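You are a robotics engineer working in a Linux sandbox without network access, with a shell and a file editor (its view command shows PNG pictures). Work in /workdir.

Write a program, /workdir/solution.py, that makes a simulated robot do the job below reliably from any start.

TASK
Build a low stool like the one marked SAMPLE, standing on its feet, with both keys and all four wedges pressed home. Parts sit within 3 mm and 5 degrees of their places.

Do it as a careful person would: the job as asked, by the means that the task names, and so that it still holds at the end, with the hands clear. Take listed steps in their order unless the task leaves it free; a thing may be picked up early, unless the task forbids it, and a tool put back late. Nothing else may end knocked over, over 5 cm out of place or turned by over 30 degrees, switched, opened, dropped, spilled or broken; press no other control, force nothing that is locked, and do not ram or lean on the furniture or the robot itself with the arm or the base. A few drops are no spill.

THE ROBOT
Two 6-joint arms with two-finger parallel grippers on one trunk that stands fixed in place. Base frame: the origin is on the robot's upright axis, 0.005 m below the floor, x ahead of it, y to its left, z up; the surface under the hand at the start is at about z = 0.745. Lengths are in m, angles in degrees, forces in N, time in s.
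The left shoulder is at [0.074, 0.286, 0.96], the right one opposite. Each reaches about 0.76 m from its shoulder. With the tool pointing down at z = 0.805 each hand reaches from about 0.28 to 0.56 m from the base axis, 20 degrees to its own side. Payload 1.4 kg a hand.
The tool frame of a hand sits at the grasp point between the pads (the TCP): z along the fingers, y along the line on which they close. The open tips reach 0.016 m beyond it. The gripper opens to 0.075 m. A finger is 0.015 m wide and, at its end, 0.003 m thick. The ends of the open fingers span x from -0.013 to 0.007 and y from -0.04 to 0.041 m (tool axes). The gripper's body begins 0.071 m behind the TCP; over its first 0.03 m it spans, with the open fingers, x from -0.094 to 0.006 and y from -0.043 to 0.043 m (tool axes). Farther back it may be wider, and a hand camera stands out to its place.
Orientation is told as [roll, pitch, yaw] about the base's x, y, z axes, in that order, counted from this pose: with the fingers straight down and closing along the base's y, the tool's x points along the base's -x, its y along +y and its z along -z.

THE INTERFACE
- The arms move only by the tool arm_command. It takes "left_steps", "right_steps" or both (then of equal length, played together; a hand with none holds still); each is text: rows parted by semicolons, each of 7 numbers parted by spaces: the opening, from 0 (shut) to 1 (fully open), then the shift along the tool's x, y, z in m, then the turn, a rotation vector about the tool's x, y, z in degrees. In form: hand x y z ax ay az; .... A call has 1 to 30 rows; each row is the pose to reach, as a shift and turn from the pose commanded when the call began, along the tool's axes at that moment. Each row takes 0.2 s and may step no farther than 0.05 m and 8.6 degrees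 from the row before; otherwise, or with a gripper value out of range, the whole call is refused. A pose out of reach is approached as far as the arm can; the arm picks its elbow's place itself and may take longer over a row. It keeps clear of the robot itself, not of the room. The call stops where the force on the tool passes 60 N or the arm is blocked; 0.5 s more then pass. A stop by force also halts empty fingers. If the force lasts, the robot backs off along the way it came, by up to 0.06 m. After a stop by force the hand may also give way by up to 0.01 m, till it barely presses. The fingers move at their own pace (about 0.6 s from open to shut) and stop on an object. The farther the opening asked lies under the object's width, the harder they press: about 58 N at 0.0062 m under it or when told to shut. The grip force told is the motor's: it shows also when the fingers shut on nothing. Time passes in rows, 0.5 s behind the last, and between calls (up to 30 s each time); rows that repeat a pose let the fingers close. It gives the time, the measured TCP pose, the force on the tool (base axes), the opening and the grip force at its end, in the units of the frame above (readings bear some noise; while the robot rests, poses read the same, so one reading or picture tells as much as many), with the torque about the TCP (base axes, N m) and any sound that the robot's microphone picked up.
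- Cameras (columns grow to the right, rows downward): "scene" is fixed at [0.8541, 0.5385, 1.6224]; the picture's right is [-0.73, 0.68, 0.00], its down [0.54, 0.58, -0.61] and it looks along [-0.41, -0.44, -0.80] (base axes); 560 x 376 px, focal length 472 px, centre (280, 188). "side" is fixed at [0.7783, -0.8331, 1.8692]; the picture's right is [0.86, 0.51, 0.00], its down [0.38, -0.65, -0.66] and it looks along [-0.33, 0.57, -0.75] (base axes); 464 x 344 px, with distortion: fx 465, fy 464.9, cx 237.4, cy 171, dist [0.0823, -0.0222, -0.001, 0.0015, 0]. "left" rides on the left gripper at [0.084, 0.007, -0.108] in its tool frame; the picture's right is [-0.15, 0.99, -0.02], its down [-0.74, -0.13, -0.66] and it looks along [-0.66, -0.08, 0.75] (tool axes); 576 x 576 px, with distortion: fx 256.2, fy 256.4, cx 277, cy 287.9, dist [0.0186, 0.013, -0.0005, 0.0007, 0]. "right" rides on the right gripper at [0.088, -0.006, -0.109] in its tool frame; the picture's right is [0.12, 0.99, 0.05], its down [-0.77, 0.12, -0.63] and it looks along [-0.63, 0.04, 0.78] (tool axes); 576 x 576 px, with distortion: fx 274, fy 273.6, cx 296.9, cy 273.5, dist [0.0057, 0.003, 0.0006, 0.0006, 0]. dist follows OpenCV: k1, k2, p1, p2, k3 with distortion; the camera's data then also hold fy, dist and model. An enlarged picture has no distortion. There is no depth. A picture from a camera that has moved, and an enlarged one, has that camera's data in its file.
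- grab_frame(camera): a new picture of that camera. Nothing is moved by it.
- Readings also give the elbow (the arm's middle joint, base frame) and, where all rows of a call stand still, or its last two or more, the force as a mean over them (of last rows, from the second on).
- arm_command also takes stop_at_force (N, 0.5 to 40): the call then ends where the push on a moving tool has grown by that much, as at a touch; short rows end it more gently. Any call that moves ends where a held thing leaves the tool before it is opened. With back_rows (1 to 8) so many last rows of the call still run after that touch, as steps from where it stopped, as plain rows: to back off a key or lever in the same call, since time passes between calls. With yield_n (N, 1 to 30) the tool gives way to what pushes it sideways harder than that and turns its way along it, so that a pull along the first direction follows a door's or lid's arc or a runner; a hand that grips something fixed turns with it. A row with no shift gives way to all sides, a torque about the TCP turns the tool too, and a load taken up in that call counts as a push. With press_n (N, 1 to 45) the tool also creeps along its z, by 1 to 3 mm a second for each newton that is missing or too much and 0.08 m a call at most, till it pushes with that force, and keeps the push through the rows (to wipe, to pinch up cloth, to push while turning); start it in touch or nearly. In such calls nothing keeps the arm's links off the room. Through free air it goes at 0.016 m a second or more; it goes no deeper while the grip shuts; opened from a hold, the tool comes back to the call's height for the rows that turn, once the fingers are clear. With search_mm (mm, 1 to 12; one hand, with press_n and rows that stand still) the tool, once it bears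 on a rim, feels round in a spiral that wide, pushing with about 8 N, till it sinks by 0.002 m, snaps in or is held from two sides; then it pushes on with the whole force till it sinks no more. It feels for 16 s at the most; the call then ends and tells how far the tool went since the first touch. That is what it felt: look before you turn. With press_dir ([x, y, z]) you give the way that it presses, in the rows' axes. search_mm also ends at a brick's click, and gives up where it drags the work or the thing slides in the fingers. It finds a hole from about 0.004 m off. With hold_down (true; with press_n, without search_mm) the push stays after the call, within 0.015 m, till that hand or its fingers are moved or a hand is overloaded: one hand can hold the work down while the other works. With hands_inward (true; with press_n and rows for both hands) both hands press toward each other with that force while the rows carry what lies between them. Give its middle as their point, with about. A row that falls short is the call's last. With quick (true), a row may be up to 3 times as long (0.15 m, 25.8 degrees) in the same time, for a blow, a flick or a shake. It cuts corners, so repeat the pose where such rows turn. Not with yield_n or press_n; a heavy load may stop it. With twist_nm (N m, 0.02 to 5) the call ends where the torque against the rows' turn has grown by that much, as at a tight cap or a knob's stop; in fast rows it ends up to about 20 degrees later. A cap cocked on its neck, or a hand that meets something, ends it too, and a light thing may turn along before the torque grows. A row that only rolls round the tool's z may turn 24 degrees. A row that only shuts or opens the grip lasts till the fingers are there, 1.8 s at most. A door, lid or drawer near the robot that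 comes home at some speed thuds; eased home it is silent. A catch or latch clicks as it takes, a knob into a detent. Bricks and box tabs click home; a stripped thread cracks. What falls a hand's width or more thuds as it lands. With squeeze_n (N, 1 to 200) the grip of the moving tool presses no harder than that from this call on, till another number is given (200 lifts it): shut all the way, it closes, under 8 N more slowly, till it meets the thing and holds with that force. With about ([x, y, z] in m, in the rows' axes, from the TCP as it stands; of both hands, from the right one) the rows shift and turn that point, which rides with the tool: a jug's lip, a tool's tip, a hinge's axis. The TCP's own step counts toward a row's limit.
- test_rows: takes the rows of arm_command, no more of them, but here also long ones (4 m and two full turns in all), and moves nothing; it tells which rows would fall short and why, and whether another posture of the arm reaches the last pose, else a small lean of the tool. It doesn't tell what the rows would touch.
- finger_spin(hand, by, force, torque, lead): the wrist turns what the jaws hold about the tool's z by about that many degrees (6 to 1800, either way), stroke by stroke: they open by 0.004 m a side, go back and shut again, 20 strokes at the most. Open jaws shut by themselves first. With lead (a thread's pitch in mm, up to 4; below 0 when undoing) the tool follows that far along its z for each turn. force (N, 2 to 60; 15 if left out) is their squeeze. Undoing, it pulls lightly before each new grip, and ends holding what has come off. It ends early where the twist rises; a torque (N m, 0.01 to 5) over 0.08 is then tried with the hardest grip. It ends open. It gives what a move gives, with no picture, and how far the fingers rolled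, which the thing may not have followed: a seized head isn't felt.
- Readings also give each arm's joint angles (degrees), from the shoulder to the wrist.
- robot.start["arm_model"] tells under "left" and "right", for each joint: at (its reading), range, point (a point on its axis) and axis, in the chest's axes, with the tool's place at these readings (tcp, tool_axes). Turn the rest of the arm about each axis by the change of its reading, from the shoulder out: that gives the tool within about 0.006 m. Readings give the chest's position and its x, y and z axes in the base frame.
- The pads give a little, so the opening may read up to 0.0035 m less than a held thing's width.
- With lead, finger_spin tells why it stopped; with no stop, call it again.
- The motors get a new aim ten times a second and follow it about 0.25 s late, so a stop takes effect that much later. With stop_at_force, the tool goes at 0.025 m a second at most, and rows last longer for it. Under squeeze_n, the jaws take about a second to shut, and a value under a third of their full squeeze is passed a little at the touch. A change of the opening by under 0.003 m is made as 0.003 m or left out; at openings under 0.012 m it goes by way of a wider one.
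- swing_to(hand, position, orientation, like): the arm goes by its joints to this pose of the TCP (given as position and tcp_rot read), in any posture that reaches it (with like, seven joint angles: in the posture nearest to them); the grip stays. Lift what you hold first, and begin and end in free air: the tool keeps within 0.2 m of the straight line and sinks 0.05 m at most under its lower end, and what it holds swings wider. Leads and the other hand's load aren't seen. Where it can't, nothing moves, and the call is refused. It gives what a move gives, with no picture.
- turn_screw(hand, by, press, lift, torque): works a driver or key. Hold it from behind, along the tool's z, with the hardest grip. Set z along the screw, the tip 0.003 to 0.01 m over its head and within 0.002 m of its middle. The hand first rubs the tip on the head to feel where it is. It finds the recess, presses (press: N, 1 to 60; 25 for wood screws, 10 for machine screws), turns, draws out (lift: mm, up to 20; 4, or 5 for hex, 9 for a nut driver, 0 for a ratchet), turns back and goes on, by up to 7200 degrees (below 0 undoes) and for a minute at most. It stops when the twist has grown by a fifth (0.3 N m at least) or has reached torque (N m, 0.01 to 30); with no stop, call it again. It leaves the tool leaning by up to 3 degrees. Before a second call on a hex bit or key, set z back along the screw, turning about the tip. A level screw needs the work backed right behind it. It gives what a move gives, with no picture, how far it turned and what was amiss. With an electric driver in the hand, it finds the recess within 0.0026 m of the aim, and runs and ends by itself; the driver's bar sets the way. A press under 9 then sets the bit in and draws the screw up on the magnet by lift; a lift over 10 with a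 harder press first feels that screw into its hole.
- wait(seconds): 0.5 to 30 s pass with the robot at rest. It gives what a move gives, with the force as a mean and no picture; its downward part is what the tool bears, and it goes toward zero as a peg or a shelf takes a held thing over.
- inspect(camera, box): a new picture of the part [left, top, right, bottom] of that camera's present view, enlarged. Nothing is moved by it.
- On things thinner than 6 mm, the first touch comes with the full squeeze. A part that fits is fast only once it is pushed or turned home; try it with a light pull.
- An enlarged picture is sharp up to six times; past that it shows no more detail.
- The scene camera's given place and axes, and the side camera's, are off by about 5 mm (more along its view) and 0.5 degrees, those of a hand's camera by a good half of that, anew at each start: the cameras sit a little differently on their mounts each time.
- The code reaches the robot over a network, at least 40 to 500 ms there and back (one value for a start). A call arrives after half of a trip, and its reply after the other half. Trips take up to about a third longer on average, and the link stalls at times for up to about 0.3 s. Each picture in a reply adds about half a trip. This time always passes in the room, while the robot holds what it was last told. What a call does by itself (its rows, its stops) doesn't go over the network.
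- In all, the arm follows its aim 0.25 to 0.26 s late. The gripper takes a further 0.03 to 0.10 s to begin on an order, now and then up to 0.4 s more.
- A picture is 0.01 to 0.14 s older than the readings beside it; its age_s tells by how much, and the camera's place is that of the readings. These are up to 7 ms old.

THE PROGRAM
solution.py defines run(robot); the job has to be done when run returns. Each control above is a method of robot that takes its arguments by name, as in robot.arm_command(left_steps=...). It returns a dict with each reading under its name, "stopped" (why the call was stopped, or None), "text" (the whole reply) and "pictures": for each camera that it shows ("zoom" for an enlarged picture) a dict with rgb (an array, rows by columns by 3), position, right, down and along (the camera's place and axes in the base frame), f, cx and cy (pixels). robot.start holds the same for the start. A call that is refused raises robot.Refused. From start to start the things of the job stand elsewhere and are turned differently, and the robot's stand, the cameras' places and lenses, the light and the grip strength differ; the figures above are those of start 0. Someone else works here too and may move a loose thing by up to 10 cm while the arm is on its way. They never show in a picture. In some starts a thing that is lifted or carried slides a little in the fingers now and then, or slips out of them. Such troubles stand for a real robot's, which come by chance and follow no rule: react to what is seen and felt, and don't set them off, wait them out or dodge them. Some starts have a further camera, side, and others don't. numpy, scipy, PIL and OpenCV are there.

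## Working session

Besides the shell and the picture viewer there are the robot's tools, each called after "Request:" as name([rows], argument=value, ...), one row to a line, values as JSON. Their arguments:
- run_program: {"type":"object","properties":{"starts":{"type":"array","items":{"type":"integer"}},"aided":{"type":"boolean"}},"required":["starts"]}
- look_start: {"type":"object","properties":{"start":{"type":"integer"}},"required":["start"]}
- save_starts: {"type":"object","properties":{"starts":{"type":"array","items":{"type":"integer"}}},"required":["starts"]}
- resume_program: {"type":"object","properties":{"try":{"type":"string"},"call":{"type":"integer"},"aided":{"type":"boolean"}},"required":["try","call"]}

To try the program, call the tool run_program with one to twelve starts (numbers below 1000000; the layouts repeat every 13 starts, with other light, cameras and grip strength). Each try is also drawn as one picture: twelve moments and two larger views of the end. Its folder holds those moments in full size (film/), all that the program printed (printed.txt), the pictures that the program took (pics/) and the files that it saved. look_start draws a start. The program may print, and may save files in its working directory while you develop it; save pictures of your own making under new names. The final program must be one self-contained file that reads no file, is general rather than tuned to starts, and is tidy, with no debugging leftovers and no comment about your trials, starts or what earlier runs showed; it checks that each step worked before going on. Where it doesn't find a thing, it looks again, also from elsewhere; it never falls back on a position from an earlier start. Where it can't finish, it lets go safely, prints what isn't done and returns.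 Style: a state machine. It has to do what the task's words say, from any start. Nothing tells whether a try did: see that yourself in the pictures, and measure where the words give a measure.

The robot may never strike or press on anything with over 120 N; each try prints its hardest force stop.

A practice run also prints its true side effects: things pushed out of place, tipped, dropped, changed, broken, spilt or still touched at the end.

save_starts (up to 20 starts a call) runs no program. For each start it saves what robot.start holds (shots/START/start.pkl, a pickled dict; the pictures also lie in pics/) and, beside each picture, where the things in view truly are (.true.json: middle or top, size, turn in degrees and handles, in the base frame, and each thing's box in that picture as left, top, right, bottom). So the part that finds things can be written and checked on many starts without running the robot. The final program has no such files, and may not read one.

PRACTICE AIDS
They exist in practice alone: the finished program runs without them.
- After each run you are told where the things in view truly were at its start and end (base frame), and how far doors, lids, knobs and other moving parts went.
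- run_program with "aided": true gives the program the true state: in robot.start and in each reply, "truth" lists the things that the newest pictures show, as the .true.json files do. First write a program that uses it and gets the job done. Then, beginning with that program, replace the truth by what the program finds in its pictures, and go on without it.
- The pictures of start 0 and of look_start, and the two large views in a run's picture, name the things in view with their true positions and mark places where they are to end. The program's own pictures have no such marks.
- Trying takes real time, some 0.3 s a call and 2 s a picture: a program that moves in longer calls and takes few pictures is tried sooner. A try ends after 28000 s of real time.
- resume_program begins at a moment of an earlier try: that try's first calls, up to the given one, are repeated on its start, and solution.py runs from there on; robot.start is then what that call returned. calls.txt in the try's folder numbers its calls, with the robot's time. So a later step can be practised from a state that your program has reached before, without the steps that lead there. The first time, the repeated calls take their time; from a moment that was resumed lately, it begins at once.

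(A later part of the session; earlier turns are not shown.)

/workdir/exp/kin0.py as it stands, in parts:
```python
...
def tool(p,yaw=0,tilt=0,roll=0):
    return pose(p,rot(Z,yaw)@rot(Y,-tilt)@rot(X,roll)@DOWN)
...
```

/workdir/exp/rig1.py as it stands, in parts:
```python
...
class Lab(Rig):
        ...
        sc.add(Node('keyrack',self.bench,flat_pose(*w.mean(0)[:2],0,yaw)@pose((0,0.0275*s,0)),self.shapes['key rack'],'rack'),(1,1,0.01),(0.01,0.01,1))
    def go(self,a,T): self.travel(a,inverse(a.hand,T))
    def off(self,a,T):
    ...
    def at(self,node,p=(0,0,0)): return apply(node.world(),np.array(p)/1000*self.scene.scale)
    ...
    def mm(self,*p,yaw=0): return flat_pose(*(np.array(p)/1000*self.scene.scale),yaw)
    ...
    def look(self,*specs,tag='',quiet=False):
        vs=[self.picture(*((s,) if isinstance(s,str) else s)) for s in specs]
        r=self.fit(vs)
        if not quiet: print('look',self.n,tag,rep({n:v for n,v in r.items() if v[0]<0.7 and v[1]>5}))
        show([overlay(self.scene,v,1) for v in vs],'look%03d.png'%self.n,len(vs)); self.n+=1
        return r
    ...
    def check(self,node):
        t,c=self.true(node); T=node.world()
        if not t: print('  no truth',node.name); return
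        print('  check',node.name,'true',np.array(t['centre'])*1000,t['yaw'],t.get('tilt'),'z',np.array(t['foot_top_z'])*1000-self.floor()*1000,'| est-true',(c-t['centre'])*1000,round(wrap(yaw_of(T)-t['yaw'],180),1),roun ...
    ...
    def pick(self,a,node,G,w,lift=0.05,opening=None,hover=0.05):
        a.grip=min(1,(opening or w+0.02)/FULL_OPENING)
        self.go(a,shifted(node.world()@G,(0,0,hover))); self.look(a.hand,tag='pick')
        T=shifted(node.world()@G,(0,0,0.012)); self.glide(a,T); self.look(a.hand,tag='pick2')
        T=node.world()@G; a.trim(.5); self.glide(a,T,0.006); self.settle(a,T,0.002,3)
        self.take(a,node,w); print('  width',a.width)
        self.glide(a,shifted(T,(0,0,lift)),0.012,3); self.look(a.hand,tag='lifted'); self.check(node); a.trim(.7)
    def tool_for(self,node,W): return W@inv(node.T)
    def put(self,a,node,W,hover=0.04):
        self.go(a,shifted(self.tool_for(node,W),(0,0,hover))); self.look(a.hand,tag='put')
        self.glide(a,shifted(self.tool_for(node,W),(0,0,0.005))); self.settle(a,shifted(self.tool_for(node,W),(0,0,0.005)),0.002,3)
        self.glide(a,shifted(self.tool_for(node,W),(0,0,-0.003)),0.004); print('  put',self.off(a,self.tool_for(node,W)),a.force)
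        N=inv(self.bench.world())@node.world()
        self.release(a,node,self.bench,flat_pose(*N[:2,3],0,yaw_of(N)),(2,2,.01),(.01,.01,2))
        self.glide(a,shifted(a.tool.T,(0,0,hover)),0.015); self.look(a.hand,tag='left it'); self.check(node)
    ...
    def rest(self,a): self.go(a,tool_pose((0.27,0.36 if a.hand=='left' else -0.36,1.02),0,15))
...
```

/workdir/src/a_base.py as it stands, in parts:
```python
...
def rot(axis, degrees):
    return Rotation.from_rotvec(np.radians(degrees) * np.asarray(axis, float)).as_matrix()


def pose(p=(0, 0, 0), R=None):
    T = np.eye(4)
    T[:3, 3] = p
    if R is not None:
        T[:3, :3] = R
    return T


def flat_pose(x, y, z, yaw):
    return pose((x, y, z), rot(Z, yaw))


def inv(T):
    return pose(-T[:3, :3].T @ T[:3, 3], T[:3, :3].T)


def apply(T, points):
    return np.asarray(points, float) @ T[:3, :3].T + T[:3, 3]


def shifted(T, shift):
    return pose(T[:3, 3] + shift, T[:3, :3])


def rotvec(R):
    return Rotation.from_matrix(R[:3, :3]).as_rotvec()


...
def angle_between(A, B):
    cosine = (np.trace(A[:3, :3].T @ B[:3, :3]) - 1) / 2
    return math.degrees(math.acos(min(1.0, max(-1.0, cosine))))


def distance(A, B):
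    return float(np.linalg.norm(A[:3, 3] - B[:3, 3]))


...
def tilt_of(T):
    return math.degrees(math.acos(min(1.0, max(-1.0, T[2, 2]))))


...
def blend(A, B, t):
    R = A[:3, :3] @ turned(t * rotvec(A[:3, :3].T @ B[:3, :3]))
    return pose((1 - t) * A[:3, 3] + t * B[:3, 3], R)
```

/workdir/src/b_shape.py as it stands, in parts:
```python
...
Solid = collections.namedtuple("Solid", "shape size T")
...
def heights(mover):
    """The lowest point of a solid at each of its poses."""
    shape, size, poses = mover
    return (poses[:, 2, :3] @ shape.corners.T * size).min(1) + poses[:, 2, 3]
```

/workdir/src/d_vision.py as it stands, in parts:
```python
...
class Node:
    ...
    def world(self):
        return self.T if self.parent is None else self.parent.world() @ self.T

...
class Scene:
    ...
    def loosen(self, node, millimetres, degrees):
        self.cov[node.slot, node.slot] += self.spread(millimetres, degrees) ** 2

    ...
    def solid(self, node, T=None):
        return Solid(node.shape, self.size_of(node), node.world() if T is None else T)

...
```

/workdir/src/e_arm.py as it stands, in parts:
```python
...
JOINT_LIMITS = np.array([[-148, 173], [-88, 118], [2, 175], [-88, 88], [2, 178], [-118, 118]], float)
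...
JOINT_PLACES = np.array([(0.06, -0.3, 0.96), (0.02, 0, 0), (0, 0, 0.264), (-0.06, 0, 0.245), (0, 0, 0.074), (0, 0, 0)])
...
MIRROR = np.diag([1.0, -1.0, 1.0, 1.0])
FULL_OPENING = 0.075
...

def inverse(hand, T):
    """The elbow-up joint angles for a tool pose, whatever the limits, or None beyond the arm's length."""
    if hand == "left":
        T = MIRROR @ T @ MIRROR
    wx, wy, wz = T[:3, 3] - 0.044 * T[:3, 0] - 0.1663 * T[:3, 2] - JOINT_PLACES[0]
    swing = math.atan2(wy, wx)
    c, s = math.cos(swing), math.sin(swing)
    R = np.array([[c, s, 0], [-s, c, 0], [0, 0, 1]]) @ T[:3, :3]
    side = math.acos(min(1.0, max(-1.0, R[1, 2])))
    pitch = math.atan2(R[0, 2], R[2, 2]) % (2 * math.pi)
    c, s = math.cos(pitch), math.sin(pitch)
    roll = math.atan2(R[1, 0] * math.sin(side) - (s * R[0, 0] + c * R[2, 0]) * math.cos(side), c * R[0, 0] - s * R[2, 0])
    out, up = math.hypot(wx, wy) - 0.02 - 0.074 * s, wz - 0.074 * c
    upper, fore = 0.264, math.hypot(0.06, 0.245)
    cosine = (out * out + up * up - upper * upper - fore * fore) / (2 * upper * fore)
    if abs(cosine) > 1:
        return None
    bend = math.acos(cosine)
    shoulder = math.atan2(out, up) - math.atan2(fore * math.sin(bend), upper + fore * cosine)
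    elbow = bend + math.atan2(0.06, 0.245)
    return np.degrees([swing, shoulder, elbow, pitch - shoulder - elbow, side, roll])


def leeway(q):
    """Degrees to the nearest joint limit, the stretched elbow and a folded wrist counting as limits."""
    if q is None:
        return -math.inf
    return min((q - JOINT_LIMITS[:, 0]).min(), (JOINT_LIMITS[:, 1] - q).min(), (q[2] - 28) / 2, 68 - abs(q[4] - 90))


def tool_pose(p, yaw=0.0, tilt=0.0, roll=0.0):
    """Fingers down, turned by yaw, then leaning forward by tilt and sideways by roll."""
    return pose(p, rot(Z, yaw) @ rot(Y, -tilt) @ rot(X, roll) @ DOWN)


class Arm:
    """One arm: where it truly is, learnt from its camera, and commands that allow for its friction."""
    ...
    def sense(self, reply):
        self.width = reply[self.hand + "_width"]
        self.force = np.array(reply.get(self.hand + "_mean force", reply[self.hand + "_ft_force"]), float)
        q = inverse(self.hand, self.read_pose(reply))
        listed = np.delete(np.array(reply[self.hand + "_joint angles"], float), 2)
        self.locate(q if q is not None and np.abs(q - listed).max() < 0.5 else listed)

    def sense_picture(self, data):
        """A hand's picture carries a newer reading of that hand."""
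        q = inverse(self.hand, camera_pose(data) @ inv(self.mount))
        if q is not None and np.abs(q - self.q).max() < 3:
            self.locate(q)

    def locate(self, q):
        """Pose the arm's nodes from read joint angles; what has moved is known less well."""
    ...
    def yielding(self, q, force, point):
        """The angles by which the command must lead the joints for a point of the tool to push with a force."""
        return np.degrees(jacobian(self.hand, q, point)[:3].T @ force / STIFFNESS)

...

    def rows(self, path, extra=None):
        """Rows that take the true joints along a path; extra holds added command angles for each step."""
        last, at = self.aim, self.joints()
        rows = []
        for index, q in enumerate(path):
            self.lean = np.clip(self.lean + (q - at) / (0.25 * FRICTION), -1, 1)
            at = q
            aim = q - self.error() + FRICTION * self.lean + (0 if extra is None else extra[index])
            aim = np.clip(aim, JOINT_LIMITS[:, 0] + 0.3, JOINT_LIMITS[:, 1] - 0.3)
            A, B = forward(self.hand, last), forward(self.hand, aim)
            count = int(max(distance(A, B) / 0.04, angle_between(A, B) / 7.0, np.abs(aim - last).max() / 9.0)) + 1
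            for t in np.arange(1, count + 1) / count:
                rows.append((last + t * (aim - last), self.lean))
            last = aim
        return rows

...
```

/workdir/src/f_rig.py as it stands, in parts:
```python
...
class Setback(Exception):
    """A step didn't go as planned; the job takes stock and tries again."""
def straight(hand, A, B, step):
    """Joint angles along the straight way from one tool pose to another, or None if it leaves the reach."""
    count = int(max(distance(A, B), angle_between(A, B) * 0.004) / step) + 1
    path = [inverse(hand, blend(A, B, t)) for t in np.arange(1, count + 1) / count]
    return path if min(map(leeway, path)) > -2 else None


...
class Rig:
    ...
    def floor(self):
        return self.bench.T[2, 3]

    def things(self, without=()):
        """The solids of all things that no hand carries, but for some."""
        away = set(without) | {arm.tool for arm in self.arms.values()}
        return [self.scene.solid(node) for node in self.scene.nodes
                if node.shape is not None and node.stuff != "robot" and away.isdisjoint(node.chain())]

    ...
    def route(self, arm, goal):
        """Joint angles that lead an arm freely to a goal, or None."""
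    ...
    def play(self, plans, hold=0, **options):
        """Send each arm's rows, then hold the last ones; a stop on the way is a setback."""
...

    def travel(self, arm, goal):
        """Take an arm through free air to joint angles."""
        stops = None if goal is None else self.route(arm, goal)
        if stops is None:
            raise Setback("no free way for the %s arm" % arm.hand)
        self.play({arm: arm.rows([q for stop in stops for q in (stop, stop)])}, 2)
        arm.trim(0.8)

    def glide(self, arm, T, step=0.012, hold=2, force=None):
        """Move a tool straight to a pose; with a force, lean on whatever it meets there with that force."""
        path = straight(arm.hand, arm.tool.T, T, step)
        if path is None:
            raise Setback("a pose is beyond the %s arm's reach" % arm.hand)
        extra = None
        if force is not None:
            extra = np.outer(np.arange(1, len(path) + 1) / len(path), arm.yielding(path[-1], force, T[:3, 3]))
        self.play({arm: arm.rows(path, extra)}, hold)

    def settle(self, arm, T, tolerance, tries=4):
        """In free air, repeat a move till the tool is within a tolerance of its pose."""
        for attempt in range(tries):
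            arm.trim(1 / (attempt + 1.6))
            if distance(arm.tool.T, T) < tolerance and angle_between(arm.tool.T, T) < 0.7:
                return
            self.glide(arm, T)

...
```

```bash
cd /workdir
python3 - <<'EOF'
s=open('/workdir/src/e_arm.py').read()
a=s.index('def inverse(hand, T):'); b=s.index('def tool_pose')
s=s[:a]+'''def inverse(hand, T):
    """The elbow-up joint angles for a tool pose or a stack of them, whatever the limits; NaN beyond the arm's length."""
    if hand == "left":
        T = MIRROR @ T @ MIRROR
    x_axis, z_axis = T[..., :3, 0], T[..., :3, 2]
    wx, wy, wz = np.moveaxis(T[..., :3, 3] - 0.044 * x_axis - 0.1663 * z_axis - JOINT_PLACES[0], -1, 0)
    swing = np.arctan2(wy, wx)
    c, s = np.cos(swing), np.sin(swing)
    (xo, xs), (zo, zs) = ((c * v[..., 0] + s * v[..., 1], c * v[..., 1] - s * v[..., 0]) for v in (x_axis, z_axis))
    side = np.arccos(np.clip(zs, -1, 1))
    pitch = np.arctan2(zo, z_axis[..., 2]) % (2 * math.pi)
    c, s = np.cos(pitch), np.sin(pitch)
    roll = np.arctan2(xs * np.sin(side) - (s * xo + c * x_axis[..., 2]) * zs, c * xo - s * x_axis[..., 2])
    out, up = np.hypot(wx, wy) - 0.02 - 0.074 * s, wz - 0.074 * c
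    upper, fore = 0.264, math.hypot(0.06, 0.245)
    cosine = (out * out + up * up - upper * upper - fore * fore) / (2 * upper * fore)
    bend = np.arccos(np.where(np.abs(cosine) > 1, np.nan, cosine))
    shoulder = np.arctan2(out, up) - np.arctan2(fore * np.sin(bend), upper + fore * cosine)
    elbow = bend + math.atan2(0.06, 0.245)
    return np.degrees(np.stack([swing, shoulder, elbow, pitch - shoulder - elbow, side, roll], -1))


def leeway(q):
    """Degrees to the nearest joint limit, the stretched elbow and a folded wrist counting as limits."""
    limits = np.minimum(q - JOINT_LIMITS[:, 0], JOINT_LIMITS[:, 1] - q).min(-1)
    result = np.minimum(limits, np.minimum((q[..., 2] - 28) / 2, 68 - np.abs(q[..., 4] - 90)))
    return np.where(np.isnan(result), -99.0, result)


def strain(hand, T):
    """A cost for tool poses that grows toward the arm's limits and is infinite close to them."""
    room = leeway(inverse(hand, T))
    return np.where(room > 3.5, 30 / np.maximum(room, 1) ** 1.5, np.inf)


'''+s[b:]
s=s.replace("self.locate(q if q is not None and np.abs(q - listed).max() < 0.5 else listed)","self.locate(q if np.abs(q - listed).max() < 0.5 else listed)")
s=s.replace("if q is not None and np.abs(q - self.q).max() < 3:","if np.abs(q - self.q).max() < 3:")
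open('/workdir/src/e_arm.py','w').write(s)
s=open('/workdir/src/f_rig.py').read()
s=s.replace('''    path = [inverse(hand, blend(A, B, t)) for t in np.arange(1, count + 1) / count]
    return path if min(map(leeway, path)) > -2 else None''','''    path = inverse(hand, np.array([blend(A, B, t) for t in np.arange(1, count + 1) / count]))
    return path if leeway(path).min() > -2 else None''')
s=s.replace('''    def travel(self, arm, goal):
        """Take an arm through free air to joint angles."""
        stops = None if goal is None else self.route(arm, goal)''','''    def travel(self, arm, T):
        """Take a tool through free air to a pose."""
        goal = inverse(arm.hand, T)
        stops = self.route(arm, goal) if leeway(goal) > 0 else None''')
a=s.index('    def glide('); b=s.index('    def settle(')
s=s[:a]+'''    def glide(self, arm, T, step=0.012, hold=2, force=None):
        """Move a tool straight to a pose; a force is one that the tool must exert all the way."""
        path = straight(arm.hand, arm.tool.T, T, step)
        if path is None:
            raise Setback("a pose is beyond the %s arm's reach" % arm.hand)
        self.play({arm: arm.rows(path, 0 if force is None else arm.yielding(path[-1], force, T[:3, 3]))}, hold)

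'''+s[b:]
open('/workdir/src/f_rig.py','w').write(s)
s=open('/workdir/src/e_arm.py').read()
s=s.replace('''    def rows(self, path, extra=None):
        """Rows that take the true joints along a path; extra holds added command angles for each step."""''','''    def rows(self, path, lead=0):
        """Rows that take the true joints along a path, the command leading them by some angles."""''')
s=s.replace("for index, q in enumerate(path):\n            self.lean","for q in path:\n            self.lean")
s=s.replace("(0 if extra is None else extra[index])","lead")
open('/workdir/src/e_arm.py','w').write(s)
s=open('/workdir/exp/rig1.py').read()
s=s.replace("def go(self,a,T): self.travel(a,inverse(a.hand,T))","def go(self,a,T): self.travel(a,T)")
open('/workdir/exp/rig1.py','w').write(s)
EOF
cat > src/g_plan.py <<'EOF'


# ----------------------------------------------------------------------------
# Choosing grasps and places
# ----------------------------------------------------------------------------

PAD = np.array([0.0015, 0.0, 0.010])
HALF_TURN = pose(R=rot(Z, 180))


def both_ways(*values):
    return sorted({sign * value for value in values for sign in (1, -1)})


# For each kind: the axis on which the fingers close, the width there, and the pads' places with their costs.
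PINCHES = {
    "foot": [(0, 42, [((0, y, 7), (y / 45) ** 2) for y in both_ways(0, 20, 40, 60)])],
    "board": [(1, 56, [((x, 0, 7), (x / 45) ** 2) for x in both_ways(0, 25, 50, 75, 120)])],
    "stretcher": [(1, 24, [((x, 0, 20), (x / 45) ** 2) for x in both_ways(0, 25, 50, 70, 125)])],
    "end": [(0, 20, [((0, y, 85), (y / 45) ** 2) for y in both_ways(0, 25, 48)])],
    "key": [(1, 10, [((0, 0, 55), 0.0)]), (0, 16.5, [((0, 0, 57), 3.0)])],
    "wedge": [(0, 19, [((0, 0, 28), 0.0)]), (1, 6.6, [((0, 0, 31), 6.0)])],
}
TILTS = (-30, -15, 0, 8, 16, 24, 32, 40, 46, 52)

Grasps = collections.namedtuple("Grasps", "T width cost")
Plan = collections.namedtuple("Plan", "arm grasp width opening way cost")


def make_grasps(kind, scale):
    """Tool poses in a part's frame, with the widths between the pads and the costs."""
    found = []
    for axis, width, places in PINCHES[kind]:
        for (point, cost), side, tilt in itertools.product(places, (0, 180), TILTS):
            T = tool_pose(np.array(point) * scale / 1000, side + 90 * (axis == 0), tilt) @ pose(-PAD)
            found.append((T, width * scale / 1000, cost + (tilt / 32) ** 2))
    return Grasps(*map(np.array, zip(*found)))


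def lifted(T, height):
    """A pose, or a stack of them, raised by a height."""
    return pose(height * Z) @ T


class Planner:
    def __init__(self, rig):
        self.rig, self.scene = rig, rig.scene
        self.finger = rig.arms["left"].fingers[0].shape

    def grasps(self, part, start):
        """The grasps of a part that lies at a pose, each raised till the fingertips clear the bench."""
        grasps = make_grasps(part.kind, self.scene.scale)
        rise = np.maximum(self.rig.floor() + 0.0025 - heights(Solid(self.finger, 1.0, start @ grasps.T)), 0)
        grasps.T[:, :3, 3] += np.outer(rise, start[2, :3])
        return Grasps(*(column[rise < 0.006] for column in grasps))

    def ranked(self, part, start, ways, arms):
        """(cost, arm, grasp, width, way) within reach for taking a part from a pose along one of some ways."""
        grasps = self.grasps(part, start)
        found = []
        for arm in arms:
            taking = grasps.cost + strain(arm.hand, np.array([start, lifted(start, 0.045)])[:, None] @ grasps.T).max(0)
            usable = np.flatnonzero(np.isfinite(taking))
            costs = taking[usable] + strain(arm.hand, ways[:, :, None] @ grasps.T[usable]).max(1)
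            found += [(costs[w, g], arm, grasps.T[usable[g]], grasps.width[usable[g]], ways[w])
                      for w, g in zip(*np.nonzero(np.isfinite(costs)))]
        return sorted(found, key=lambda option: option[0])

    def opening_for(self, arm, part, start, grasp, width, obstacles):
        """How far to open the fingers to come down freely on a grasp, or None."""
        path = inverse(arm.hand, np.array([lifted(start @ grasp, h) for h in (0, 0.012, 0.025, 0.045)]))
        for slack in (0.02, 0.012):
            opening = min(width + slack, FULL_OPENING)
            hand = self.rig.room(arm, path, opening, obstacles + [self.scene.solid(part, start)], limit=0.003)
            if hand.min() > 0.002:
                return opening
        return None

    def choose(self, part, ways, arms=None, start=None, extra=(), without=(), slack=0.008, accept=None):
        """The easiest plan to take a part along one of some ways (stacks of its poses, the last being its place)."""
        start = part.world() if start is None else start
        obstacles = self.rig.things([part, *without])
        openings = {}
        for cost, arm, grasp, width, way in self.ranked(part, start, np.array(ways), arms or self.rig.arms.values())[:400]:
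            if accept and not accept(arm, grasp):
                continue
            key = (arm.hand, grasp.tobytes())
            if key not in openings:
                openings[key] = self.opening_for(arm, part, start, grasp, width, obstacles)
            if openings[key]:
                path = inverse(arm.hand, way @ grasp)
                if self.rig.room(arm, path, width + slack, obstacles + list(extra), limit=0.002).min() > 0.001:
                    return Plan(arm, grasp, width, openings[key], way, cost)
        return None
EOF
cat > exp/lab2.py <<'EOF'
class Lab2(Lab):
    def __init__(s,*a):
        Lab.__init__(s,*a); s.plan=Planner(s)
    def fetch(s,part,ways,arms=None,lift=0.045,**kw):
        t=time.time(); p=s.plan.choose(part,ways,arms,**kw); assert p,'no plan '+part.name
        print('PLAN',part.name,p.arm.hand,'cost %.1f'%p.cost,'at',apply(p.grasp,PAD)*1000,'tilt',round(180-tilt_of(p.grasp)),'%.1fs'%(time.time()-t))
        for a in s.arms.values():
            if a is not p.arm and not a.load and distance(a.tool.T,pose((0.27,0.36 if a.hand=='left' else -0.36,1.02)))>0.03: s.rest(a)
        s.pick(p.arm,part,p.grasp,p.width/s.scene.scale,lift,p.opening,0.045); return p
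    def move(s,part,W,arms=None):
        p=s.fetch(part,[[lifted(V,0.04),V] for V in (W,W@HALF_TURN)],arms); s.put(p.arm,part,p.way[-1]); return p
    def relpose(s,part,W):
        T=inv(W)@part.world(); return np.r_[T[:3,3]*1000,np.degrees(rotvec(T))]
    def shake(s,a,part):
        s.scene.loosen(part,0.4,0.7); s.scene.cov[a.wander,a.wander]+=np.radians(0.15)**2
    def drive(s,a,part,home,d,limit,step=0.004,n=16,cb=None):
        """push the held part along direction d (world) toward pose home()"""
        f=0
        for i in range(n):
            W=home(); left=(W[:3,3]-part.world()[:3,3])@d
            s.glide(a,s.tool_for(part,shifted(W,-d*(left-step))),0.002,2,force=d*f)
            f=max(0,-a.force@d); print('   drive',s.relpose(part,home()),a.force)
            if cb: cb()
            if f>limit: break
        return f
    def ease(s,a,f,d):
        T=a.tool.T.copy()
        for k in (0.5,0): s.glide(a,shifted(T,-d*f*(1-k)/4000),0.01,2,force=d*f*k)
EOF
cat > exp/e12.py <<'EOF'
def run(robot):
    g=Lab2(robot); L,R=g.arms['left'],g.arms['right']; P=g.parts; z0=g.floor()
    g.rest(R); g.rest(L); g.look('left','scene'); g.look('right')
    f=P['foot'][0]; e=P['end'][0]
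    g.move(f,flat_pose(0.33,-0.06,z0,110))
    F=g.mm(0,0,24)
    p=g.fetch(e,[[lifted(V,0.06),V] for V in (f.world()@F,f.world()@F@HALF_TURN)],[R],lift=0.05)
    if angle_between(p.way[-1],f.world())>90: F=F@HALF_TURN
    home=lambda:f.world()@F
    goal=lambda dz:lifted(g.tool_for(e,home()),dz/1000)
    g.go(R,goal(50)); g.look('right',('scene',g.at(f,(0,0,60)),0.15),tag='over')
    g.glide(R,goal(23)); g.look('right',('right',g.at(f,(0,0,30)),0.12),('scene',g.at(f,(0,0,40)),0.12),tag='close'); g.check(e); g.check(f)
    g.settle(R,goal(21),0.001); print(g.relpose(e,home()))
    def cb():
        g.shake(R,e); g.scene.loosen(f,(1,1,0),(0,0,1)); g.look('right',quiet=True); print('      seen',g.relpose(e,home())); g.check(e)
    ff=g.drive(R,e,home,-Z,35,cb=cb,n=14)
    g.ease(R,ff,-Z); cb()
    g.glide(R,goal(20),0.004); g.look('right',('scene',g.at(f,(0,0,40)),0.15),tag='pull'); g.check(e); g.check(f); print(R.force)
    g.glide(R,goal(-2),0.004); g.check(f)
EOF
cat > mkx.sh <<'EOF'
#!/bin/bash
cd /workdir; ./mk.sh src/a_base.py src/b_shape.py src/c_parts.py src/d_vision.py src/e_arm.py src/f_rig.py src/g_plan.py exp/dbg.py exp/rig1.py exp/lab2.py "$@"
EOF
./mkx.sh exp/e12.py
```

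```text
(no output)
```

Request:
run_program(starts=[0], aided=true)

```text
start 0: the program crashed; ended at 36 s after 23 calls; force stops 0; side effects: none; picture: runs/017_start0/film.png
truly, at the start (base frame, m): stool stretcher middle [0.498, -0.254, 0.767], turned 179.0 degrees; stool end middle [0.473, -0.36, 0.822], turned -96.0 degrees; stool foot middle [0.365, 0.092, 0.757], turned -157.0 degrees; seat board middle [0.44, -0.082, 0.754], turned 40.0 degrees; tusk key middle [0.341, -0.376, 0.78], turned -96.0 degrees; stool end middle [0.465, -0.439, 0.822], turned -96.0 degrees; stool foot middle [0.546, 0.133, 0.757], turned 173.0 degrees; seat board middle [0.358, 0.399, 0.754], turned 81.0 degrees; tusk key middle [0.334, -0.435, 0.78], turned -96.0 degrees; tenon wedge middle [0.291, -0.324, 0.771], turned -96.0 degrees; tenon wedge middle [0.286, -0.371, 0.771], turned -96.0 degrees; tenon wedge middle [0.281, -0.418, 0.771], turned -96.0 degrees; tenon wedge middle [0.276, -0.466, 0.771], turned -96.0 degrees
truly, at the end (base frame, m): stool stretcher middle [0.498, -0.254, 0.767], turned 179.0 degrees; stool end middle [0.473, -0.36, 0.822], turned -96.0 degrees; stool foot middle [0.329, -0.057, 0.757], turned -70.0 degrees; seat board middle [0.44, -0.082, 0.754], turned 40.0 degrees; tusk key middle [0.341, -0.376, 0.78], turned -96.0 degrees; stool end middle [0.465, -0.439, 0.822], turned -96.0 degrees; stool foot middle [0.546, 0.133, 0.757], turned 173.0 degrees; seat board middle [0.358, 0.399, 0.754], turned 81.0 degrees; tusk key middle [0.334, -0.435, 0.78], turned -96.0 degrees; tenon wedge middle [0.291, -0.324, 0.771], turned -96.0 degrees; tenon wedge middle [0.286, -0.371, 0.771], turned -96.0 degrees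; tenon wedge middle [0.281, -0.418, 0.771], turned -96.0 degrees; tenon wedge middle [0.276, -0.466, 0.771], turned -96.0 degrees
look 0  
look 1  
PLAN foot0 left cost 0.5 at [-0.   -0.    9.21] tilt 8 0.0s
look 2 pick board0:0.37/25
look 3 pick2 board0:0.67/12
  width 0.0408
look 4 lifted 
  check foot0 true [363.  93. 803.] -158.0 0 z [45.15 70.15] | est-true [-0.08 -0.58 -0.41] 0.4 0.7
look 5 put 
  put [-1.52  0.35  0.05  0.04  0.31 -0.13] [-3.15  4.9   8.03]
look 6 left it 
  check foot0 true [329. -57. 757.] -70.0 0 z [ 0.1 24.1] | est-true [-0.36 -0.57 -0.21] -0.3 0.0
PLAN end0 right cost 0.6 at [ 0.   0.  84.2] tilt 8 0.0s
Traceback (most recent call last):
  File "solution.py", line 1293, in run
    p=g.fetch(e,[[lifted(V,0.06),V] for V in (f.world()@F,f.world()@F@HALF_TURN)],[R],lift=0.05)
  File "solution.py", line 1266, in fetch
    if a is not p.arm and not a.load and distance(a.tool.T,pose((0.27,0.36 if a.hand=='left' else -0.36,1.02)))>0.03: s.rest(a)
                                                                                                                      ~~~~~~^^^
  File "solution.py", line 1247, in rest
    def rest(self,a): self.go(a,tool_pose((0.27,0.36 if a.hand=='left' else -0.36,1.02),0,15))
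                      ~~~~~~~^^^^^^^^^^^^^^^^^^^^^^^^^^^^^^^^^^^^^^^^^^^^^^^^^^^^^^^^^^^^^^^^^
  File "solution.py", line 1204, in go
    def go(self,a,T): self.travel(a,T)
                      ~~~~~~~~~~~^^^^^
  File "solution.py", line 1036, in travel
    self.play({arm: arm.rows([q for stop in stops for q in (stop, stop)])}, 2)
    ~~~~~~~~~^^^^^^^^^^^^^^^^^^^^^^^^^^^^^^^^^^^^^^^^^^^^^^^^^^^^^^^^^^^^^^^^^
  File "solution.py", line 1021, in play
    reply = self.robot.arm_command(**{arm.hand + "_steps": arm.text(rows) for arm, rows in parts.items()}, **options)
  File "solution.py", line 1179, in f
    r=getattr(s._r,k)(**kw); s.n+=1
Refused: row 1 steps farther than a row can; nothing moved
```

```bash
cd /workdir && ls && ls src exp && wc -l src/*.py exp/*.py
```

```text
D.json
__pycache__
all_scene.png
exp
fitdims.py
k0.py
m.png
m2.png
mk.sh
mkx.sh
mont.py
pics
runs
shots
solution.py
src
start0
t1.py
t10.py
t11.py
t12.py
t13.py
t14.py
t2.py
t3.py
t4.py
t5.py
t6.py
t7.py
t8.py
t9.py
tr.py
exp:
dbg.py
dims.py
e1.py
e10.py
e11.py
e12.py
e2.py
e3.py
e4.py
e5.py
e6.py
e7.py
e8.py
e9.py
kin0.py
lab2.py
plot.py
rig0.py
rig1.py

src:
a_base.py
b_shape.py
c_parts.py
d_vision.py
e_arm.py
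f_rig.py
g_plan.py
   82 src/a_base.py
  122 src/b_shape.py
   66 src/c_parts.py
  407 src/d_vision.py
  193 src/e_arm.py
  186 src/f_rig.py
   94 src/g_plan.py
   19 exp/dbg.py
   26 exp/dims.py
   33 exp/e1.py
   34 exp/e10.py
   31 exp/e11.py
   19 exp/e12.py
   31 exp/e2.py
   16 exp/e3.py
   28 exp/e4.py
   17 exp/e5.py
   16 exp/e6.py
   14 exp/e7.py
   34 exp/e8.py
   22 exp/e9.py
   64 exp/kin0.py
   28 exp/lab2.py
   14 exp/plot.py
  144 exp/rig0.py
   89 exp/rig1.py
 1829 total
```

```bash
cd /workdir && cat src/a_base.py src/b_shape.py src/c_parts.py
```

```text
import collections
import itertools
import math

import cv2
import numpy as np
from scipy.spatial import ConvexHull
from scipy.spatial.transform import Rotation

# ----------------------------------------------------------------------------
# Poses (4 x 4 matrices) and arm kinematics
# ----------------------------------------------------------------------------

HANDS = ("left", "right")
X, Y, Z = np.eye(3)
DOWN = np.diag([-1.0, 1.0, -1.0])


def rot(axis, degrees):
    return Rotation.from_rotvec(np.radians(degrees) * np.asarray(axis, float)).as_matrix()


def pose(p=(0, 0, 0), R=None):
    T = np.eye(4)
    T[:3, 3] = p
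    if R is not None:
        T[:3, :3] = R
    return T


def flat_pose(x, y, z, yaw):
    return pose((x, y, z), rot(Z, yaw))


def inv(T):
    return pose(-T[:3, :3].T @ T[:3, 3], T[:3, :3].T)


def apply(T, points):
    return np.asarray(points, float) @ T[:3, :3].T + T[:3, 3]


def shifted(T, shift):
    return pose(T[:3, 3] + shift, T[:3, :3])


def rotvec(R):
    return Rotation.from_matrix(R[:3, :3]).as_rotvec()


def turned(vector):
    return Rotation.from_rotvec(vector).as_matrix()


def angle_between(A, B):
    cosine = (np.trace(A[:3, :3].T @ B[:3, :3]) - 1) / 2
    return math.degrees(math.acos(min(1.0, max(-1.0, cosine))))


def distance(A, B):
    return float(np.linalg.norm(A[:3, 3] - B[:3, 3]))


def yaw_of(T):
    return math.degrees(math.atan2(T[1, 0] - T[0, 1], T[0, 0] + T[1, 1]))


def tilt_of(T):
    return math.degrees(math.acos(min(1.0, max(-1.0, T[2, 2]))))


def wrap(degrees, period=360.0):
    return (degrees + period / 2) % period - period / 2


def unit(v):
    return np.asarray(v, float) / max(np.linalg.norm(v), 1e-12)


def blend(A, B, t):
    R = A[:3, :3] @ turned(t * rotvec(A[:3, :3].T @ B[:3, :3]))
    return pose((1 - t) * A[:3, 3] + t * B[:3, 3], R)


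# ----------------------------------------------------------------------------
# Solids made of convex pieces
# ----------------------------------------------------------------------------


def box(x0, x1, y0, y1, z0, z1):
    return np.array(list(itertools.product((x0, x1), (y0, y1), (z0, z1))), float)


def loft(*levels):
    """A convex piece through rectangles, each given as (x0, x1, y0, y1, z)."""
    return np.array([(x, y, z) for x0, x1, y0, y1, z in levels for x in (x0, x1) for y in (y0, y1)], float)


def mirrored(pieces, axis):
    return pieces + [piece * (1 - 2 * axis) for piece in pieces]


class Shape:
    """A solid given in millimetres, kept in metres, with its planes and its creases."""

    def __init__(self, pieces, spacing=0.005, creases=True):
        self.pieces = [np.asarray(piece, float) / 1000 for piece in pieces]
        self.corners = corners = np.vstack(self.pieces)
        self.low, self.high = corners.min(0), corners.max(0)
        self.middle = (self.low + self.high) / 2
        self.radius = float(np.linalg.norm(corners - self.middle, axis=1).max())
        faces = [self._faces(piece) for piece in self.pieces]
        most = max(len(planes) for planes in faces)
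        self.planes = np.array([np.vstack([planes] + [planes[-1:]] * (most - len(planes))) for planes in faces])
        borders = [border for piece, planes in zip(self.pieces, faces) for border in self._borders(piece, planes)]
        self.edges = np.array(self._creases(borders) if creases else [border[:2] for border in borders])
        points = [np.linspace(a, b, int(np.linalg.norm(b - a) / spacing) + 2) for a, b in self.edges]
        self.points = np.unique(np.vstack(points).round(4), axis=0)

    @staticmethod
    def _faces(piece):
        equations = ConvexHull(piece).equations
        return equations[np.unique(equations.round(6) + 0.0, axis=0, return_index=True)[1]]

    def gap(self, points):
        """Roughly how far points lie outside the solid; negative inside."""
        return (np.tensordot(points, self.planes[..., :3], (-1, -1)) + self.planes[..., 3]).max(-1).min(-1)

    @staticmethod
    def _borders(piece, planes):
        """The edges of a convex piece, each with the normal of one face beside it."""
        on = np.abs(piece @ planes[:, :3].T + planes[:, 3]) < 1e-7
        for i, j in itertools.combinations(range(len(piece)), 2):
            if np.linalg.norm(piece[j] - piece[i]) >= 0.002 and np.sum(on[i] & on[j]) >= 2:
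                yield piece[i], piece[j], planes[on[i] & on[j]][0, :3]

    def _creases(self, borders):
        """Those stretches of the pieces' edges where the whole solid's surface bends."""
        creases, taken = [], np.zeros((0, 3))
        ring = np.radians(np.arange(0, 360, 10) + 3.0)
        for start, end, u in borders:
            along = end - start
            length = np.linalg.norm(along)
            count = int(length / 0.001) + 1
            points = start + np.outer((np.arange(count) + 0.5) / count, along)
            probes = 1e-4 * (np.outer(np.cos(ring), u) + np.outer(np.sin(ring), np.cross(along / length, u)))
            solid = np.sum(self.gap(points[:, None] + probes) < 0, axis=1)
            keep = (solid != len(ring) // 2) & (solid < len(ring))
            if len(taken):
                keep &= np.linalg.norm(points[:, None] - taken, axis=2).min(1) > 0.00052
            for a, b in np.flatnonzero(np.diff(np.r_[0, keep, 0])).reshape(-1, 2):
                if (b - a) * length / count >= 0.002:
                    creases.append((start + along * a / count, start + along * b / count))
                    taken = np.vstack([taken, points[a:b]])
        return creases

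    def cast(self, origin, rays):
        """For rays from one origin: the multiple of each that meets the solid, and the normal there."""
        slope = np.tensordot(rays, self.planes[..., :3], (-1, -1))
        slope[np.abs(slope) < 1e-12] = 1e-12
        t = -(self.planes[..., :3] @ origin + self.planes[..., 3]) / slope
        entries = np.where(slope < 0, t, -np.inf)
        enter, leave = entries.max(-1), np.where(slope > 0, t, np.inf).min(-1)
        enter[(enter >= leave) | (enter <= 0)] = np.inf
        rows, piece = np.arange(len(rays)), enter.argmin(1)
        return enter[rows, piece], self.planes[piece, entries[rows, piece].argmax(-1), :3]


Solid = collections.namedtuple("Solid", "shape size T")


def least_gaps(points, poses, shape, size, limit):
    """For each pose, how near the points come to a shape when that pose carries them into its frame."""
    moved = (points @ poses[:, :3, :3].transpose(0, 2, 1) + poses[:, None, :3, 3]) / size
    rough = np.maximum(shape.low - moved, moved - shape.high).max(-1)
    which, point = np.nonzero(rough * size < limit)
    result = np.full(len(poses), limit)
    if len(which):
        np.minimum.at(result, which, size * np.maximum(shape.gap(moved[which, point]), rough[which, point]))
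    return result


def clearances(mover, obstacles, limit):
    """For a solid with a stack of poses, the gap to the nearest obstacle at each pose, up to a limit."""
    shape, size, poses = mover
    result = np.full(len(poses), float(limit))
    centres = poses[:, :3, :3] @ (shape.middle * size) + poses[:, :3, 3]
    for other, other_size, T in obstacles:
        local = (centres - T[:3, 3]) @ T[:3, :3]
        outside = np.maximum(np.maximum(other.low * other_size - local, local - other.high * other_size), 0)
        near = np.flatnonzero(np.sum(outside ** 2, axis=1) < (shape.radius * size + limit) ** 2)
        if len(near):
            relative = inv(T) @ poses[near]
            result[near] = np.minimum.reduce([
                result[near],
                least_gaps(shape.points * size, relative, other, other_size, limit),
                least_gaps(other.points * other_size, np.linalg.inv(relative), shape, size, limit)])
    return result


def heights(mover):
    """The lowest point of a solid at each of its poses."""
    shape, size, poses = mover
    return (poses[:, 2, :3] @ shape.corners.T * size).min(1) + poses[:, 2, 3]


# ----------------------------------------------------------------------------
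# The stool's parts, the racks and the robot, in millimetres at scale 1.
# In the stool's frame x runs along the stretcher, y across and z up from the bench.
# ----------------------------------------------------------------------------


def make_part_shapes():
    def prong(side):
        levels = ((10, 0.4, 15, 114), (10, 2.4, 15, 127.2), (8, 2.83, 13, 130))
        return loft(*[(-x, x, 34 + side * inner, 34 + side * outer, z) for x, inner, outer, z in levels])

    toe = np.vstack([box(-21, 21, 35.4, 66, 0, 24), box(-21, 21, 82, 82, 0, 12)[:4], [(21, 82, 0), (21, 82, 12)]])
    nose = np.vstack([box(119, 137, -12, 12, 7, 37), [(141, y, z) for y in (-9.2, 9.2) for z in (9.8, 34.2)]])
    stub = loft((-8, 8, -33, 33, -18), (-10, 10, -35, 35, -15), (-10, 10, -35, 35, 0))
    pieces = {
        "foot": mirrored([np.unique(toe, axis=0)], Y) + mirrored([box(10.4, 21, -35.4, 35.4, 0, 24)], X)
        + [box(-10.4, 10.4, -35.4, 35.4, 0, 5)],
        "end": mirrored([box(-10, 10, 12.4, 63, 0, 110), box(-10, 10, 19, 49, 110, 114), prong(1), prong(-1)], Y)
        + [box(-10, 10, -12.4, 12.4, 0, 38.6), box(-10, 10, -12.4, 12.4, 69.4, 110), stub],
        "stretcher": [box(-85, 85, -12, 12, 0, 44)]
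        + mirrored([box(85, 103, -12, 12, 7, 37), nose] + mirrored([box(103, 119, 5.4, 12, 7, 37)], Y), X),
        "board": [box(-84.6, 84.6, -28, 28, 0, 18)]
        + mirrored([box(105.4, 140, -28, 28, 0, 18)] + mirrored([box(84.6, 105.4, 15.4, 28, 0, 18)], Y), X),
        "key": [loft((-4.75, 4.75, -5, 5, 0), (-8.75, 8.75, -5, 5, 64))],
        "wedge": [loft((-9.5, 9.5, -0.65, 0.65, 0), (-9.5, 9.5, -3.63, 3.63, 36))],
        "end rack": [box(-65, 65, -52, 52, 0, 22)],
        "key rack": [box(-95, 95, -47.5, 47.5, 0, 22)],
    }
    return {kind: Shape(solid) for kind, solid in pieces.items()}


def drum(x, radius, z0, z1):
    ring = np.radians(np.arange(22.5, 360, 45))
    return np.array([(x + radius * math.cos(a), radius * math.sin(a), z) for a in ring for z in (z0, z1)])


def finger_shape(side):
    """One finger in tool axes, with its pad at y = 0."""
    levels = [(-4, 0, 2.2, 16), (-25, 0, 6.5, -9), (-44, 0.7, 14, -27), (-64, 1.3, 19.5, -40),
              (-95, 2, 25, -52), (-95, 2, 25, -70)]
    rings = [(back, 7, side * inner, side * outer, z) for back, inner, outer, z in levels]
    return Shape([loft(a, b) for a, b in zip(rings, rings[1:])], 0.005, creases=False)


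def palm_shape(mount):
    """The gripper's body with its camera on a stalk, in tool axes."""
    lens = apply(pose(mount[:3, 3] * 1000, mount[:3, :3]), box(-11, 11, -11, 11, -21, 4))
    _, y, z = lens.mean(0)
    stalk = box(-16, lens[:, 0].mean() - 8, min(y, 0) - 5, max(y, 0) + 5, z - 7, z + 3)
    return Shape([box(-95, 7, -43, 43, -88, -61), box(-94, -70, -18, 18, -107, -88), drum(-44, 32, -198, -88),
                  lens, stalk], 0.01, creases=False)


def link_shapes():
    """Upper arm, forearm and wrist, each in the frame of the joint that drives it."""
    return [Shape(pieces, 0.02, creases=False) for pieces in (
        [box(-40, 40, -45, 45, -40, 300)],
        [box(-92, 36, -42, 42, -38, 70), box(-92, -28, -36, 36, 70, 278)],
        [box(-34, 34, -36, 36, -32, 45), box(-98, -30, -32, 32, 20, 110)])]


def trunk_shape():
    return Shape([box(-110, 160, -450, 450, 815, 900), box(-80, 80, -80, 80, 0, 815), box(-90, 20, -50, 50, 900, 1500)]
                 + mirrored([box(10, 110, 250, 350, 900, 1000)], Y), 0.03, creases=False)
```

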